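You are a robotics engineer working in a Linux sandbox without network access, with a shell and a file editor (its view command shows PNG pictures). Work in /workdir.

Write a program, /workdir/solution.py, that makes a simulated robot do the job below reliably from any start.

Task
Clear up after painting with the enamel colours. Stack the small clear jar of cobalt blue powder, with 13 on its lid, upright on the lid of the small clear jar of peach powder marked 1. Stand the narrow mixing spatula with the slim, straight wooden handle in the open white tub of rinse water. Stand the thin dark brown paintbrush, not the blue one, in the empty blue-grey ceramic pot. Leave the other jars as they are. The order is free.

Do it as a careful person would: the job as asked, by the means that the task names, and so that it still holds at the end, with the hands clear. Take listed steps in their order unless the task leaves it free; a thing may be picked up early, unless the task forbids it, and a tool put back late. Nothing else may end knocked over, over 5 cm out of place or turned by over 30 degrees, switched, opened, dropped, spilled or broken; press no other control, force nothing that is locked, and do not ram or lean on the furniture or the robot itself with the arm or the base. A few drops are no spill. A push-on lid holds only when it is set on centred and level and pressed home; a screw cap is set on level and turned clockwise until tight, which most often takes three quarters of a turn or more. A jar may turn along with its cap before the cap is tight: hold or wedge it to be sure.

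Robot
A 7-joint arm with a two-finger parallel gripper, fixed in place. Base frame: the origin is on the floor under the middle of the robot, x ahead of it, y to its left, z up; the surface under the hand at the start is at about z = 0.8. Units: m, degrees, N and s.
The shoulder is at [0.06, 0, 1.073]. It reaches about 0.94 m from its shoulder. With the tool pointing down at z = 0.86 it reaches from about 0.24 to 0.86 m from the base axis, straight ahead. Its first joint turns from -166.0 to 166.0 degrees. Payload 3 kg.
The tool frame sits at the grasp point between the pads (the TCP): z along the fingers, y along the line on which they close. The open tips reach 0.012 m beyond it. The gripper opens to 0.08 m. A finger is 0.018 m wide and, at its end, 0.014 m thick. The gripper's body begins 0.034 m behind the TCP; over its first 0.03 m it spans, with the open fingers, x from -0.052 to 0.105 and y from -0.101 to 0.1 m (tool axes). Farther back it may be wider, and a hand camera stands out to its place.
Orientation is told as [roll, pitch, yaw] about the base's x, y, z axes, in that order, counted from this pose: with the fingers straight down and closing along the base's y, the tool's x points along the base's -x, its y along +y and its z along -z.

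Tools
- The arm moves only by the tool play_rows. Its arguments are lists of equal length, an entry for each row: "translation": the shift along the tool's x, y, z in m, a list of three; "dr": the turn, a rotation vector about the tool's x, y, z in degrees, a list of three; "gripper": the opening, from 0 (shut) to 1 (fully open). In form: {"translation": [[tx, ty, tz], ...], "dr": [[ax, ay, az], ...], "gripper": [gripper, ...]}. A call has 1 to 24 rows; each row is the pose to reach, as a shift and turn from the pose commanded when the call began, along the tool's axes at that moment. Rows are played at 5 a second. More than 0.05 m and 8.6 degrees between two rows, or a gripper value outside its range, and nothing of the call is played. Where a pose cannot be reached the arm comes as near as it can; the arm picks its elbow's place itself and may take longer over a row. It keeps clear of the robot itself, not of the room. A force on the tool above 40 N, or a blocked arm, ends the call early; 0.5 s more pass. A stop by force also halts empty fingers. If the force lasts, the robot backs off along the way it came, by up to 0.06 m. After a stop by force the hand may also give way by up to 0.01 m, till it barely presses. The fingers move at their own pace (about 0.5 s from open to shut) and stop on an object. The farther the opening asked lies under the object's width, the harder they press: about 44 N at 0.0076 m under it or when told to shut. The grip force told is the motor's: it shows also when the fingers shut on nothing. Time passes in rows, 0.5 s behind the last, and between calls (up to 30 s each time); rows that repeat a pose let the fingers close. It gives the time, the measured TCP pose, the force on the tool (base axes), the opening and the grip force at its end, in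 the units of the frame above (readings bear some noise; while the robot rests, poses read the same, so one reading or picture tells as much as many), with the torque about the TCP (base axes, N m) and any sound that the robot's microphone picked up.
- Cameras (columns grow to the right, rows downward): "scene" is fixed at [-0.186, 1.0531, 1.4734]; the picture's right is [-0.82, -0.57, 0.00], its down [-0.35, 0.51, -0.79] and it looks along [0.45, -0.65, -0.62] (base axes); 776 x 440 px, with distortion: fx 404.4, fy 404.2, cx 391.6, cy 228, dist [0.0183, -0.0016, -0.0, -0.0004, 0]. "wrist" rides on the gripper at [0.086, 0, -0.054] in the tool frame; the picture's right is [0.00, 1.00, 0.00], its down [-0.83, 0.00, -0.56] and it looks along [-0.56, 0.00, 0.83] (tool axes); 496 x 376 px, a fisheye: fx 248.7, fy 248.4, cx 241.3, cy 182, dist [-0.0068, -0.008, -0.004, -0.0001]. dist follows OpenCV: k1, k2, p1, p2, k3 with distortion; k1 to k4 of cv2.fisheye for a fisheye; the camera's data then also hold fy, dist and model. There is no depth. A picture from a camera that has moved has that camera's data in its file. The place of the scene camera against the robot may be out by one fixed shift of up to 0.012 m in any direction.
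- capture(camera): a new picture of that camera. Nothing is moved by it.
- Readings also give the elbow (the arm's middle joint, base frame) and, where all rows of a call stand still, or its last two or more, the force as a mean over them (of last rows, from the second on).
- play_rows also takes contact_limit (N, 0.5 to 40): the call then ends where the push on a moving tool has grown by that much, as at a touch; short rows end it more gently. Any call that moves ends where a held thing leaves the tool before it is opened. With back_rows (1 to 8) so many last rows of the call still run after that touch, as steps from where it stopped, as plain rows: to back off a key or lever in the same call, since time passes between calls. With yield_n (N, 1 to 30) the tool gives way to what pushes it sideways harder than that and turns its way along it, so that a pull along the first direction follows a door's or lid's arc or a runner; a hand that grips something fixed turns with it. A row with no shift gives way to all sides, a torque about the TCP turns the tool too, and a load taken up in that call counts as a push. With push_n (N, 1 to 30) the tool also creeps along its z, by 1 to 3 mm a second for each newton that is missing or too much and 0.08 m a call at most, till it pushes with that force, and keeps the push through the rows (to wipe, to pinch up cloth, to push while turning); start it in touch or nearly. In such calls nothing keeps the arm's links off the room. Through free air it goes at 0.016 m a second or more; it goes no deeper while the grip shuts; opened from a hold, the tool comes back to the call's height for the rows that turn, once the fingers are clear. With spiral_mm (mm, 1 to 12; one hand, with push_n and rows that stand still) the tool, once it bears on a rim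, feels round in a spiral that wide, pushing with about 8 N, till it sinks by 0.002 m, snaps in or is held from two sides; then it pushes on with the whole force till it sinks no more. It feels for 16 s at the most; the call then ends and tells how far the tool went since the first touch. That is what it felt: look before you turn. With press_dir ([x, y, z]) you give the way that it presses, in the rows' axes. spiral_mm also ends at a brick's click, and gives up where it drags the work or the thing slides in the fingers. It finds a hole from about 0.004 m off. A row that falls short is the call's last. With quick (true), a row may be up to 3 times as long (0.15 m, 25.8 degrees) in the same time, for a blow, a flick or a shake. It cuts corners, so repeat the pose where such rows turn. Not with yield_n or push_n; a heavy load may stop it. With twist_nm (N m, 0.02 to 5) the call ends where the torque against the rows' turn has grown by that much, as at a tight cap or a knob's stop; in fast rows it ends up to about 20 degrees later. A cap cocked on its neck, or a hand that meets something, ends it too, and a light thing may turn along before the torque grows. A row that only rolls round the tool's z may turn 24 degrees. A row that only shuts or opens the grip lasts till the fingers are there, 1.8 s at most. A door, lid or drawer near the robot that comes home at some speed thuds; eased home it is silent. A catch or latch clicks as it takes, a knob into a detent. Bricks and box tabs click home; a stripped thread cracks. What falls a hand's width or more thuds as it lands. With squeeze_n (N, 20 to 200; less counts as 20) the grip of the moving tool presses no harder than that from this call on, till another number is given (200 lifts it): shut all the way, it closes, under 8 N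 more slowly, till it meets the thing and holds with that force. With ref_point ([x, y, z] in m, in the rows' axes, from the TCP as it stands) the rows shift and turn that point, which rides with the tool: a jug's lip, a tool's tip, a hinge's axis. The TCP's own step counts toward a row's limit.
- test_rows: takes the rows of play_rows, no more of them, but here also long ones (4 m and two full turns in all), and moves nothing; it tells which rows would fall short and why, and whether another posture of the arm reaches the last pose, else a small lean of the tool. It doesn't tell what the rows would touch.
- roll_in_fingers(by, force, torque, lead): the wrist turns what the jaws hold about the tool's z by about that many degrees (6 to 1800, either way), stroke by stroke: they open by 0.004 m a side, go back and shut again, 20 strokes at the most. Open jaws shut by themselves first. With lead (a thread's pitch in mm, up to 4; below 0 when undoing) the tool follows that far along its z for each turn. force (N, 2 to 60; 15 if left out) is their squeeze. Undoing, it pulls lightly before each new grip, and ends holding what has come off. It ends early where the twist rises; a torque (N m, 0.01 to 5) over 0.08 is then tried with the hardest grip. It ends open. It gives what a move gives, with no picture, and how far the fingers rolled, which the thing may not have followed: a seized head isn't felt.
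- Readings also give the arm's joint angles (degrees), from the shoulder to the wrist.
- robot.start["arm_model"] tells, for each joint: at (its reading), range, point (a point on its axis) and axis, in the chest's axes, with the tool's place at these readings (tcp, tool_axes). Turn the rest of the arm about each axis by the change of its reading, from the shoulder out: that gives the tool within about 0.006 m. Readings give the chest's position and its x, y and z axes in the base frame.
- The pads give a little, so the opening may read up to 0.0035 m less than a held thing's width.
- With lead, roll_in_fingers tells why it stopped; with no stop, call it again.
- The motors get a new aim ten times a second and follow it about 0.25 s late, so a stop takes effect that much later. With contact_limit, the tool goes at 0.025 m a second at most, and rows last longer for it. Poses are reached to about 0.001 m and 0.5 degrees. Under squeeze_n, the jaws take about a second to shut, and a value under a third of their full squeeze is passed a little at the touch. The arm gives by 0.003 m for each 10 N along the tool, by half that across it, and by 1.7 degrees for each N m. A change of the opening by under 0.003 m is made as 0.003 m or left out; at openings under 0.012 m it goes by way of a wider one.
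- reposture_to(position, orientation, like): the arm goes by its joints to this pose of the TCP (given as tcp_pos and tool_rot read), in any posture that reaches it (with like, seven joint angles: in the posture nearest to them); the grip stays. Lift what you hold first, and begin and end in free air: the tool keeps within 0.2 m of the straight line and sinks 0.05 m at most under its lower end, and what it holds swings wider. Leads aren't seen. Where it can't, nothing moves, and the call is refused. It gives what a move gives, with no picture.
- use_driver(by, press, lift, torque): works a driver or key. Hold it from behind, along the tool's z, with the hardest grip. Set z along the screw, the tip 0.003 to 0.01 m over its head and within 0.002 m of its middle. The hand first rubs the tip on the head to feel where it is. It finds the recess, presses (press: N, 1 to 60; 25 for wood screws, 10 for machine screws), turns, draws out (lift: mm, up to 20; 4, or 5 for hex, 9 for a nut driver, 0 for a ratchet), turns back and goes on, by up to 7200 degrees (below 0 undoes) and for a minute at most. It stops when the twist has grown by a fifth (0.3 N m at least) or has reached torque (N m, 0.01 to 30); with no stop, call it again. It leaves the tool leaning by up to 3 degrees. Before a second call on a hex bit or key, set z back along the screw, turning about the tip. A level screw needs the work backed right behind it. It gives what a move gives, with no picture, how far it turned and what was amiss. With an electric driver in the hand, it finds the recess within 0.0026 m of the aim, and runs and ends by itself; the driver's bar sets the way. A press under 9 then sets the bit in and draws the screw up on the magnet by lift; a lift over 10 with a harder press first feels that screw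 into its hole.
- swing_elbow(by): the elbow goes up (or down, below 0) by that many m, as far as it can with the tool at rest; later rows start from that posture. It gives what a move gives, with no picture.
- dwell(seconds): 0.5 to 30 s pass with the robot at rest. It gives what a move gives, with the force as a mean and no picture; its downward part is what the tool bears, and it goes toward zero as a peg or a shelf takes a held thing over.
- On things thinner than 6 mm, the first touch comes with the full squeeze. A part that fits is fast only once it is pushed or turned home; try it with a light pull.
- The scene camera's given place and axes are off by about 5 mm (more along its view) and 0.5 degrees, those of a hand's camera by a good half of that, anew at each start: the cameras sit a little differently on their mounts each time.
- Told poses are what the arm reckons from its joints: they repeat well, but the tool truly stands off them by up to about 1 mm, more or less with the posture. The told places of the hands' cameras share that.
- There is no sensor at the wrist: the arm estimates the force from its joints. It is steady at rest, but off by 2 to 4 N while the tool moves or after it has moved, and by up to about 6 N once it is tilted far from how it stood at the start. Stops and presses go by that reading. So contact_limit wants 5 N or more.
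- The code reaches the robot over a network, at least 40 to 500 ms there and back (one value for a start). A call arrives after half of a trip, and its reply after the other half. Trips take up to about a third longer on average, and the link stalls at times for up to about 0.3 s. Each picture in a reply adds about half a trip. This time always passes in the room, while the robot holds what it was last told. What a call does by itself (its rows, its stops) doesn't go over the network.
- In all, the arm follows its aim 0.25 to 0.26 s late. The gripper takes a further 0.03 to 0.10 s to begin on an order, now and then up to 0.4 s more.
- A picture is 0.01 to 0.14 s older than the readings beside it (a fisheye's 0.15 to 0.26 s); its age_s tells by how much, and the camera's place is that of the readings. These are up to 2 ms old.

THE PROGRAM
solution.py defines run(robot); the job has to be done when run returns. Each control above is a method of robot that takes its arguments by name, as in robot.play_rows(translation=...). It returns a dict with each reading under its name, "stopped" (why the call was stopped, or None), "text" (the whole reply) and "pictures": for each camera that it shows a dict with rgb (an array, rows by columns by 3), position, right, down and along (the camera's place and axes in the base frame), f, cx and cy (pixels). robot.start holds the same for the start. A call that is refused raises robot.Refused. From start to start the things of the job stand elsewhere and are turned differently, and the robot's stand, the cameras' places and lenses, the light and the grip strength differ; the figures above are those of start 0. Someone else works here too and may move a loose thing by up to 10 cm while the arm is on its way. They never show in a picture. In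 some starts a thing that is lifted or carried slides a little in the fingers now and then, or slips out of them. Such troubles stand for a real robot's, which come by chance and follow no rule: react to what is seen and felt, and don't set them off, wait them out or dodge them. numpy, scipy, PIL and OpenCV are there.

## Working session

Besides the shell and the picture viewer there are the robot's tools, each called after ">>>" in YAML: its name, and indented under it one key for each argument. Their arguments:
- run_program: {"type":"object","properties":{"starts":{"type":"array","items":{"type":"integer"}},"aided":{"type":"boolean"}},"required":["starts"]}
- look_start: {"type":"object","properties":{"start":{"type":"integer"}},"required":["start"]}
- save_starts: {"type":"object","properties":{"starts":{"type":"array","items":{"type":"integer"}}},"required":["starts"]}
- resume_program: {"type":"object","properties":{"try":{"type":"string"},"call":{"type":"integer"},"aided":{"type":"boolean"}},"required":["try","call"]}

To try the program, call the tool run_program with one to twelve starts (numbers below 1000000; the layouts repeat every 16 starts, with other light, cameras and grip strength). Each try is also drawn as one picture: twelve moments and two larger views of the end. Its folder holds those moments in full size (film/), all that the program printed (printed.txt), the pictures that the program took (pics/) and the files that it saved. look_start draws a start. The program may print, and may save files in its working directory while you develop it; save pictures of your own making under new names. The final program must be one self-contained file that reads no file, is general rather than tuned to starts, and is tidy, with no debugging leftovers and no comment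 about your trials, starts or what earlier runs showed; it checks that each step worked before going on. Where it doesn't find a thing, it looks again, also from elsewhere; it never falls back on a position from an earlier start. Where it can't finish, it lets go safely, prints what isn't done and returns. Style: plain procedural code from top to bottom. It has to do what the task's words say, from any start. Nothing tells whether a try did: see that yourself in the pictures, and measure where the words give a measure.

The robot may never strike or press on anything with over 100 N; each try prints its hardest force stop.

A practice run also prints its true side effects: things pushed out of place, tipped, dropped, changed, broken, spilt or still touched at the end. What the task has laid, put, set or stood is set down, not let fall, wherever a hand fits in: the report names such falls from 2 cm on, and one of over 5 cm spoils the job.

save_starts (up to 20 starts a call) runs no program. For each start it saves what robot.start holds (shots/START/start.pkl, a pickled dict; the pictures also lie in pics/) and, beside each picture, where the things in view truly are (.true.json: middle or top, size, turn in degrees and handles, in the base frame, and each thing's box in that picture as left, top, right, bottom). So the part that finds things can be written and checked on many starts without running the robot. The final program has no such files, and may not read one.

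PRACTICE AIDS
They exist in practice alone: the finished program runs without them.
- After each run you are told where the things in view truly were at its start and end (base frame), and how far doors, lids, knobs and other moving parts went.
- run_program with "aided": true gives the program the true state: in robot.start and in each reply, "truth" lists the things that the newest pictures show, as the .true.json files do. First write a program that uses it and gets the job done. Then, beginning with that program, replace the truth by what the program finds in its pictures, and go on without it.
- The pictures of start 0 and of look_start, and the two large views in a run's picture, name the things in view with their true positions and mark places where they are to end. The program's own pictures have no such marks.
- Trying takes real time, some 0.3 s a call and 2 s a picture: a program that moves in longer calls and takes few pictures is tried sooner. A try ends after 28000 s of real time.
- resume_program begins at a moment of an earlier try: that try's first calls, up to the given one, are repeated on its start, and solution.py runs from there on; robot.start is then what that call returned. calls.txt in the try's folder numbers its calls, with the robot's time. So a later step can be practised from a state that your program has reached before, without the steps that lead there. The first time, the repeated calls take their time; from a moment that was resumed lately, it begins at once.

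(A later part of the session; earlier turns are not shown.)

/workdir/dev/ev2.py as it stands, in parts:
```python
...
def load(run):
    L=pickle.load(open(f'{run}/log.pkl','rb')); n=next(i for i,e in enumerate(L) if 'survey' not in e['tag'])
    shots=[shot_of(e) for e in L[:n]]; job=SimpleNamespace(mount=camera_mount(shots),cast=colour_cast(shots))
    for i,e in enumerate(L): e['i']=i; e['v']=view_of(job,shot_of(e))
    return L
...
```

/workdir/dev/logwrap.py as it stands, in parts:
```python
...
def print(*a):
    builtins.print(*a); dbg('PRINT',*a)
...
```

```bash
cd /workdir && sed -n 500,548p solution.py; sed -n 660,882p solution.py; sed -n 994,1008p solution.py
```

```text
# ---------------------------------------------------------------- moving

def take_reading(job, reply, commanded=None):
    """Notes what the robot reads, and the pose and roll that the next rows count from."""
    yaw, roll, tilt = Rotation.from_euler('xyz', reply['tool_rot'], degrees=True).as_euler('ZXY', degrees=True)
    job.point, job.axes, job.gap = np.array(reply['tcp_pos']), axes_of(yaw, tilt, roll), reply['finger_gap']
    if commanded is None:
        commanded = np.r_[job.point, job.pose[3] + (yaw - job.pose[3] + 180) % 360 - 180, tilt, roll]
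    job.pose, job.roll = commanded[:5], commanded[5]


def move(job, goal, opening=None, pace=0.03, **limits):
    """Goes straight to a point or pose, by pace in each row. Tells whether it got there."""
    job.opening = job.opening if opening is None else opening
    start, goal = np.r_[job.pose, job.roll], np.r_[goal, job.pose[len(goal):], 0]
    way = goal - start
    count = int(max(np.linalg.norm(way[:3]) / pace, np.linalg.norm(way[3:]) / 7)) + 1
    poses = np.linspace(start, goal, count + 1)
    for first in range(0, count, 23):
        start, *rows = poses[first:first + 24]
        rows.append(rows[-1])
        axes = axes_of(*start[3:])
        turns = Rotation.from_matrix([axes.T @ axes_of(*row[3:]) for row in rows])
        reply = job.robot.play_rows(translation=((rows - start)[:, :3] @ axes).tolist(),
                                    dr=turns.as_rotvec(degrees=True).tolist(),
                                    gripper=[float(job.opening / OPEN)] * len(rows), **limits)
        if 'left the tool' in (reply['stopped'] or ''):
            print('What was held has slipped out of the fingers.')
        if reply['stopped'] or 'out of reach' in reply['text']:
            take_reading(job, reply)
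            return False
        take_reading(job, reply, rows[-1])
    return True


def shut(job, force):
    move(job, job.pose, 0, squeeze_n=force)
    move(job, job.pose)
    move(job, job.pose)


def rise(job, z):
    if job.pose[2] < min(z, CRUISE) - 0.005:
        move(job, at_height(job.pose, min(z, CRUISE)), pace=0.02)
    if job.pose[2] < z - 0.005:
        move(job, within_reach(at_height(job.pose, z)))

                note(job, holder, top)


def look_again(job, kind):
    """Looks for a thing from where the hand is. Tells whether it is still where it was.

    A thing that is located anew time after time, yet never shows from here, is in the end taken to be there.
    """
    before = job.places[kind.name]
    place = FIND[kind.sort](kind, look(job), before)
    if place is None:
        job.unseen[kind.name] += 1
        return job.unseen[kind.name] > 4
    still = np.linalg.norm(place - before) < 1.5 * AGREEMENT[kind.sort]
    if kind.sort == 'stick' or not still:
        note(job, kind, place)
    return still


# ---------------------------------------------------------------- standing a stick in its holder

def plan_stick_grip(job, kind, view):
    """Chooses a grip with room for the hand, the fingers and the swing of the stick as a skew grip shuts on it.

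    Gives its pose and the opening to go down with. Where the upper end is hemmed in, the grip is a makeshift one.
    """
    middle, tip = job.places[kind.name].reshape(2, 3)
    yaw = bearing(tip - middle)
    grips = [*itertools.product(np.roll(kind.grips, -job.blocked[kind.name]), (15, 25)),
             *itertools.product(MAKESHIFT_GRIPS, (15, 0, -12))]
    swings = np.degrees(np.min([free_widths(view, tip - back * heading(yaw), yaw, kind.width / 2)
                                / (max(kind.grips) - back) for back in (0.01, 0.035, 0.06)], 0))
    plans = []
    for (rank, (grip, tilt)), skew in itertools.product(enumerate(grips), range(-40, 41, 8)):
        point = tip - grip * heading(yaw)
        hand_yaw = yaw + 180 + skew
        half = kind.width / 2 + 0.011 * np.tan(np.radians(abs(skew)))
        free = free_widths(view, point, hand_yaw, half)
        right, left = np.where(free < FINGER - 0.002, 0.003, np.clip((free - FINGER - 0.001) / 2.5, 0.0012, 0.005))
        point += (left - right) / 2 * heading(hand_yaw + 90) + (0.015 - kind.height) * UP
        pose = make_pose(point, hand_yaw, tilt)
        room = clearance(job, pose)
        cost = (0.1 * rank + 9 * (grip < SHORTEST_HOLD) + abs(skew) / 8 + 1.4 * (tilt != 15)
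                + 200 * np.maximum(FINGER + 0.007 - free, 0).sum() + 0.4 * max(abs(skew) - swings[int(skew > 0)], 0)
                + 1000 * max(0.010 - room, 0) + 100 * (room < 0.004 or not reachable(at_height(pose, pose[2] + 0.05))))
        plans.append((cost, pose, 2 * half + left + right))
    return min(plans, key=lambda plan: plan[0])[1:]


def holds_stick(job, kind):
    return 0.002 < job.gap < kind.width + 0.003


def take_stick(job, kind):
    """Takes the stick, if possible near its upper end. Gives how it is held, or None if it is not."""
    pose, _ = plan_stick_grip(job, kind, job.close_views[kind.name][-1])
    if not (travel(job, within_reach(at_height(pose, CRUISE))) and look_again(job, kind)):
        return None
    above = look(job)
    pose, _ = plan_stick_grip(job, kind, above)
    move(job, within_reach(at_height(pose, CRUISE)), 0.05)
    if clearance(job, pose) < 0.003 or not move(job, pose[:3] + 0.04 * UP, pace=0.005, contact_limit=10):
        return None
    if apart(pose, job.places[kind.name][3:]) > SHORTEST_HOLD and not look_again(job, kind):
        return None
    pose, opening = plan_stick_grip(job, kind, above)
    if clearance_on_way(job, at_height(pose, job.pose[2])) < 0.003:
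        return None
    move(job, at_height(pose, job.pose[2]), opening, pace=0.01)
    if move(job, pose[:3] + 0.004 * UP, pace=0.002, contact_limit=8):
        move(job, pose[:3] - 0.003 * UP, pace=0.0007, contact_limit=6)
    if job.pose[2] > pose[2] + 0.0025:
        job.blocked[kind.name] += 1
        if job.blocked[kind.name] < 4 or job.pose[2] > pose[2] + 0.03:
            return None
    move(job, job.pose[:3] + 0.0005 * UP)

    # The jaws first shut slowly, to swing the stick into line without flicking it, and then take a firm grip.
    shut(job, 20)
    move(job, job.pose, kind.width + 0.006)
    shut(job, 200)
    if not holds_stick(job, kind):
        move(job, job.pose, opening)
        return None
    job.origin = job.pose
    hold = np.array([job.pose[4], apart(job.places[kind.name][3:], job.pose[:3] + job.axes @ PINCH)])
    move(job, job.pose[:3] + 0.025 * UP, pace=0.008)
    move(job, within_reach(at_height(job.pose, CRUISE + 0.04)), pace=0.02)
    return hold if holds_stick(job, kind) else None


def sight_holder(job, kind, yaw):
    """With the stick in hand, makes sure of where its holder stands now."""
    for side in (1, -1):
        top = job.places[kind.holder.name]
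        beside = top - 0.04 * heading(yaw) + side * 0.065 * heading(yaw + 90)
        move(job, within_reach(make_pose(at_height(beside, 1.0), yaw, 0)), pace=0.025)
        if not holds_stick(job, kind):
            return False
        if look_again(job, kind.holder):
            return True
    return locate(job, kind.holder) is not None and holds_stick(job, kind)


def stick_pose(hold, point, yaw, back):
    """The pose that holds a stick leaning a little away from the hand, with its end so far short of a point."""
    slant, reach = hold
    tilt = max(slant - 75, -65)
    end = PINCH + reach * heading(slant)[[0, 2, 1]]
    return make_pose(point - back * heading(yaw) - axes_of(yaw, tilt) @ end, yaw, tilt)


def insert_stick(job, kind, hold, turn):
    """Turns the stick nearly upright and lowers it into its holder. Tells whether its end rests on the bottom."""
    holder = kind.holder
    yaw = azimuth(job.places[holder.name]) + turn
    if not sight_holder(job, kind, yaw):
        return False
    top = job.places[holder.name]

    # The stick may have turned or slid in the fingers, so the aim is corrected until a new look changes it no more.
    holds = np.array(list(itertools.product(range(5, 76), hold[1] + np.linspace(-0.012, 0.012, 17))))
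    for _ in range(3):
        if not (move(job, stick_pose(hold, top + 0.035 * UP, yaw, 0.005), pace=0.02) and holds_stick(job, kind)):
            return False
        earlier, hold = hold, fit_held_stick(kind, look(job), holds)[0]
        if abs(hold[0] - earlier[0]) < 4:
            break
    if abs(hold[0] - earlier[0]) > 12:
        return False

    # The stick is first dipped so far that the camera sees the holder's mouth, and only then lowered to the bottom.
    over = stick_pose(hold, top + 0.02 * UP, yaw, 0.005)
    dipped = stick_pose(hold, top - np.clip(hold[1] - 0.085, 0.03, 0.06) * UP, yaw, 0.008)
    bottom = stick_pose(hold, at_height(top, holder.floor), yaw, 0.012)
    if move(job, over, pace=0.01) and move(job, dipped, pace=0.004, contact_limit=6):
        seen = dips_into(kind, look(job), top, hold)
        job.unseen[kind.name] += not seen
        if seen or job.unseen[kind.name] > 6:
            if move(job, bottom[:3] + 0.012 * UP, pace=0.004, contact_limit=6):
                move(job, bottom[:3] - 0.012 * UP, pace=0.0015, contact_limit=6)
            if abs(job.pose[2] - bottom[2]) < 0.018 and holds_stick(job, kind):
                return True
    move(job, at_height(job.pose, over[2] + 0.025), pace=0.01)
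    return False


def lay_back(job, opening):
    """Sets what is held down in the pose job.origin, which is at first the one that it was taken in."""
    if job.pose[2] > CRUISE:
        move(job, within_reach(at_height(job.origin, CRUISE + 0.03)), pace=0.02)
    else:
        move(job, at_height(job.origin, job.pose[2]), pace=0.01, contact_limit=8)
    if job.gap > 0.002:
        move(job, job.origin[:3] + 0.006 * UP, pace=0.004, contact_limit=8)
        move(job, job.origin[:3] - 0.002 * UP, pace=0.0007, contact_limit=6)
    move(job, job.pose, opening)


def roomy_pose(job, kind, reach):
    """A pose near by in which to lay the held stick on bare table, with room to take it by its upper end."""
    view = job.close_views[kind.name][-1]
    table = np.nanmedian(colours_at(view, patch(at_height(job.origin, TABLE), 0, 0.12, 0.12, 0.004)), (0, 1))
    plans = []
    for x, y, turn in itertools.product(*[np.linspace(-0.14, 0.14, 15)] * 2, range(-90, 91, 30)):
        pose = make_pose(at_height(job.origin[:3] + [x, y, 0], TABLE + 0.0145), job.origin[3] + turn, job.origin[4])
        back = heading(pose[3])
        regrip = np.r_[pose[:3] + (kind.grips[0] - reach) * back, pose[3], 15]
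        middle = at_height(pose[:3] + (kind.length / 2 - reach) * back, TABLE)
        ground = colours_at(view, patch(middle, pose[3], kind.length / 2 + 0.015, 0.03, 0.003))
        litter = np.fmin(np.abs(ground - table).max(-1), 0.3).mean()
        room = min(clearance(job, pose), clearance(job, regrip))
        cost = (100 * litter + 10 * np.hypot(x, y) + 1000 * max(0.02 - room, 0)
                + 100 * (not (reachable(at_height(pose, CRUISE)) and reachable(at_height(regrip, CRUISE)))))
        plans.append((cost, pose))
    return min(plans, key=lambda plan: plan[0])[1]


def stand_stick(job, kind):
    """One try at standing a stick in its holder. Tells whether its things were found."""
    if locate(job, kind.holder) is None or locate(job, kind) is None:
        return False
    mind_holders(job, job.places[kind.name])
    hold = take_stick(job, kind)
    if hold is None:
        return True
    if hold[1] < SHORTEST_HOLD:
        job.origin = roomy_pose(job, kind, hold[1])
        job.places[kind.name] = np.tile(at_height(job.origin[:3], TABLE + kind.height), 2)
        lay_back(job, kind.width + 0.012)
        return True
    for turn in (60, 80, 45):
        inserted = insert_stick(job, kind, hold, turn)
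        if inserted:
            move(job, at_height(job.pose, max(job.pose[2] + 0.001, kind.holder.top + 0.017)), pace=0.005)
            move(job, job.pose, kind.width + 0.016)
            move(job, job.pose[:3] - 0.05 * job.axes[:, 2] + 0.02 * UP, pace=0.02)
        if inserted or not holds_stick(job, kind):
            # Until a look tells, the stick may stand in the holder or have slipped out near here.
            top = job.places[kind.holder.name]
            job.tall[kind.name] = (at_height(top, kind.holder.floor + 0.95 * kind.length), 0.45 * kind.length)
            job.places[kind.name] = np.tile(at_height(job.point, TABLE + kind.height), 2)
            move(job, within_reach(np.r_[at_height(job.pose[:3], HIGH), job.pose[3], -20]))
            return True
    lay_back(job, kind.width + 0.005)
    return True


def stick_stands(job, kind):
    """Tells whether the stick is seen to stand out of its holder, rather than to be missing or to lie on its rim."""
    if kind.name not in job.tall:
        return False
    top = job.places[kind.holder.name]
    views = [look_at(job, top, 0.26, turn) for turn in (-30, 30, 0)]
    if np.median([standing_evidence(kind, view, top) for view in views], 0).max() > 0.25:
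        lying = [find_stick(kind, view, top + kind.height * UP) for view in views]
        if any(place is None for place in lying) or np.linalg.norm(np.ptp(lying, axis=0)) > 0.006:
            return True
        note(job, kind, lying[-1])
    del job.tall[kind.name]
    return False


def work_at(job, kind, work, is_done):
    """Tries a step until a look shows that it holds."""
    for attempt in range(10):
        if is_done(job, kind):
            return True
        if attempt:
            print(f'Trying again with the {kind.name}.')
        found = work(job, kind)
        rise(job, CRUISE)
        move(job, job.pose, OPEN)
        if not found:
            return False
    return is_done(job, kind)
```

```bash
cd /workdir && ls runs/030_start174/pics | head -80; ls runs/030_start174/film; ls runs/030_start3001/pics | head -80
```

```text
000_scene.json
000_scene.png
000_wrist.json
000_wrist.png
003_wrist.json
003_wrist.png
007_wrist.json
007_wrist.png
010_wrist.json
010_wrist.png
014_wrist.json
014_wrist.png
018_wrist.json
018_wrist.png
021_wrist.json
021_wrist.png
025_wrist.json
025_wrist.png
028_wrist.json
028_wrist.png
032_wrist.json
032_wrist.png
035_wrist.json
035_wrist.png
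039_wrist.json
039_wrist.png
043_wrist.json
043_wrist.png
046_wrist.json
046_wrist.png
050_wrist.json
050_wrist.png
052_wrist.json
052_wrist.png
058_wrist.json
058_wrist.png
061_wrist.json
061_wrist.png
066_wrist.json
066_wrist.png
069_wrist.json
069_wrist.png
072_wrist.json
072_wrist.png
073_wrist.json
073_wrist.png
077_wrist.json
077_wrist.png
084_wrist.json
084_wrist.png
087_wrist.json
087_wrist.png
092_wrist.json
092_wrist.png
094_wrist.json
094_wrist.png
099_wrist.json
099_wrist.png
101_wrist.json
101_wrist.png
106_wrist.json
106_wrist.png
107_wrist.json
107_wrist.png
111_wrist.json
111_wrist.png
128_wrist.json
128_wrist.png
131_wrist.json
131_wrist.png
134_wrist.json
134_wrist.png
145_wrist.json
145_wrist.png
147_wrist.json
147_wrist.png
149_wrist.json
149_wrist.png
153_wrist.json
153_wrist.png
00_0s.png
01_24s.png
02_43s.png
03_70s.png
04_111s.png
05_142s.png
06_172s.png
07_220s.png
08_266s.png
09_335s.png
10_418s.png
11_514s.png
000_scene.json
000_scene.png
000_wrist.json
000_wrist.png
003_wrist.json
003_wrist.png
007_wrist.json
007_wrist.png
011_wrist.json
011_wrist.png
014_wrist.json
014_wrist.png
018_wrist.json
018_wrist.png
022_wrist.json
022_wrist.png
025_wrist.json
025_wrist.png
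029_wrist.json
029_wrist.png
033_wrist.json
033_wrist.png
036_wrist.json
036_wrist.png
040_wrist.json
040_wrist.png
044_wrist.json
044_wrist.png
047_wrist.json
047_wrist.png
051_wrist.json
051_wrist.png
053_wrist.json
053_wrist.png
058_wrist.json
058_wrist.png
061_wrist.json
061_wrist.png
066_wrist.json
066_wrist.png
069_wrist.json
069_wrist.png
072_wrist.json
072_wrist.png
073_wrist.json
073_wrist.png
077_wrist.json
077_wrist.png
088_wrist.json
088_wrist.png
091_wrist.json
091_wrist.png
095_wrist.json
095_wrist.png
098_wrist.json
098_wrist.png
100_wrist.json
100_wrist.png
101_wrist.json
101_wrist.png
105_wrist.json
105_wrist.png
122_wrist.json
122_wrist.png
125_wrist.json
125_wrist.png
127_wrist.json
127_wrist.png
130_wrist.json
130_wrist.png
141_wrist.json
141_wrist.png
143_wrist.json
143_wrist.png
145_wrist.json
145_wrist.png
149_wrist.json
149_wrist.png
151_wrist.json
151_wrist.png
```

```bash
cd /workdir && python3 - <<'E'
from PIL import Image, ImageDraw
import json
rows=[('174',['072','073','077','106','107','111']),('3001',['072','073','077','100','101','105'])]
W,H=496,376
im=Image.new('RGB',(W*4,H*2))
for r,(s,ps) in enumerate(rows):
    for c,p in enumerate([ps[1],ps[2],ps[4],ps[5]]):
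        i=Image.open(f'runs/030_start{s}/pics/{p}_wrist.png').convert('RGB').resize((W,H))
        ImageDraw.Draw(i).text((5,5),f'{s} {p}',fill='yellow')
        im.paste(i,(c*W,r*H))
    for p in ps:
        j=json.load(open(f'runs/030_start{s}/pics/{p}_wrist.json'))
        print(s,p,j.get('position'),j.get('along'))
im.save('dev/retry_look.png')
E
sed -n 80,112p runs/030_start174/calls.txt; echo; sed -n 80,110p runs/030_start3001/calls.txt
```

```text
174 072 [0.1745, 0.3403, 1.015] [-0.2228, 0.2447, -0.9437]
174 073 [0.1745, 0.3403, 1.015] [-0.2228, 0.2446, -0.9437]
174 077 [0.1762, 0.3406, 0.9294] [-0.2231, 0.2449, -0.9435]
174 106 [0.1074, 0.4109, 1.0148] [-0.2223, 0.2431, -0.9442]
174 107 [0.1074, 0.411, 1.0148] [-0.2223, 0.2431, -0.9442]
174 111 [0.1087, 0.4117, 0.9301] [-0.2225, 0.2429, -0.9442]
3001 072 [0.3647, 0.1245, 1.0144] [0.0078, 0.3304, -0.9438]
3001 073 [0.3646, 0.1245, 1.0144] [0.0079, 0.3304, -0.9438]
3001 077 [0.3579, 0.1335, 0.9298] [0.0534, 0.3279, -0.9433]
3001 100 [0.3651, 0.1243, 1.0151] [0.0098, 0.3286, -0.9444]
3001 101 [0.3651, 0.1243, 1.0151] [0.0099, 0.3285, -0.9445]
3001 105 [0.3665, 0.1237, 0.9299] [0.0095, 0.3298, -0.944]
80 154.1 s capture
81 157.1 s play_rows
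82 157.4 s capture
83 159.2 s play_rows
84 161.9 s reposture_to
85 163.7 s play_rows
86 164.0 s capture
87 165.5 s capture
88 167.1 s play_rows
89 171.5 s play_rows
90 171.8 s capture
91 174.3 s play_rows
92 179.2 s play_rows
93 182.5 s play_rows
94 183.7 s play_rows
95 185.3 s play_rows
96 186.6 s play_rows
97 187.8 s play_rows
98 189.2 s play_rows
99 190.7 s play_rows
100 191.9 s play_rows
101 193.1 s play_rows
102 194.9 s play_rows
103 197.6 s play_rows
104 202.6 s play_rows
105 202.9 s capture
106 206.0 s play_rows
107 206.3 s capture
108 208.6 s play_rows
109 212.2 s play_rows
110 212.5 s capture
111 216.2 s play_rows
112 220.0 s play_rows

80 156.3 s play_rows
81 156.7 s capture
82 158.0 s capture
83 159.6 s play_rows
84 163.9 s play_rows
85 164.2 s capture
86 167.0 s play_rows
87 171.8 s play_rows
88 175.0 s play_rows
89 176.2 s play_rows
90 177.8 s play_rows
91 179.0 s play_rows
92 180.1 s play_rows
93 181.5 s play_rows
94 182.9 s play_rows
95 184.1 s play_rows
96 185.3 s play_rows
97 187.1 s play_rows
98 189.6 s play_rows
99 194.0 s play_rows
100 194.3 s capture
101 197.2 s play_rows
102 197.5 s capture
103 199.5 s play_rows
104 199.8 s capture
105 201.8 s play_rows
106 205.6 s play_rows
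107 206.0 s capture
108 209.2 s play_rows
109 212.9 s play_rows
110 214.0 s play_rows
```

View /workdir/dev/retry_look.png

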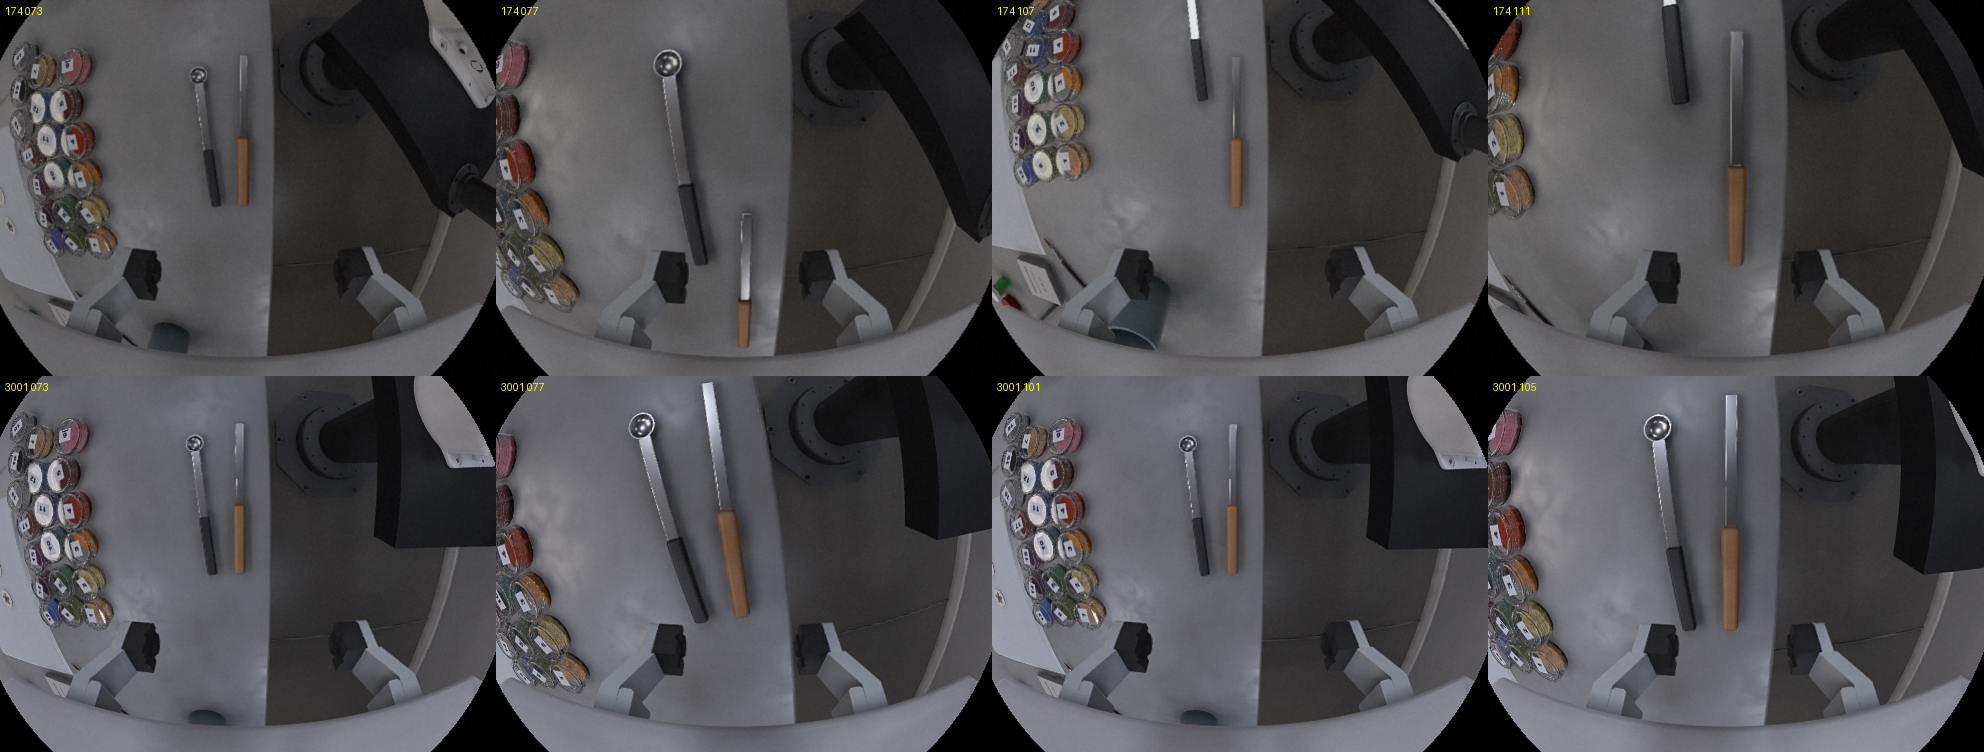

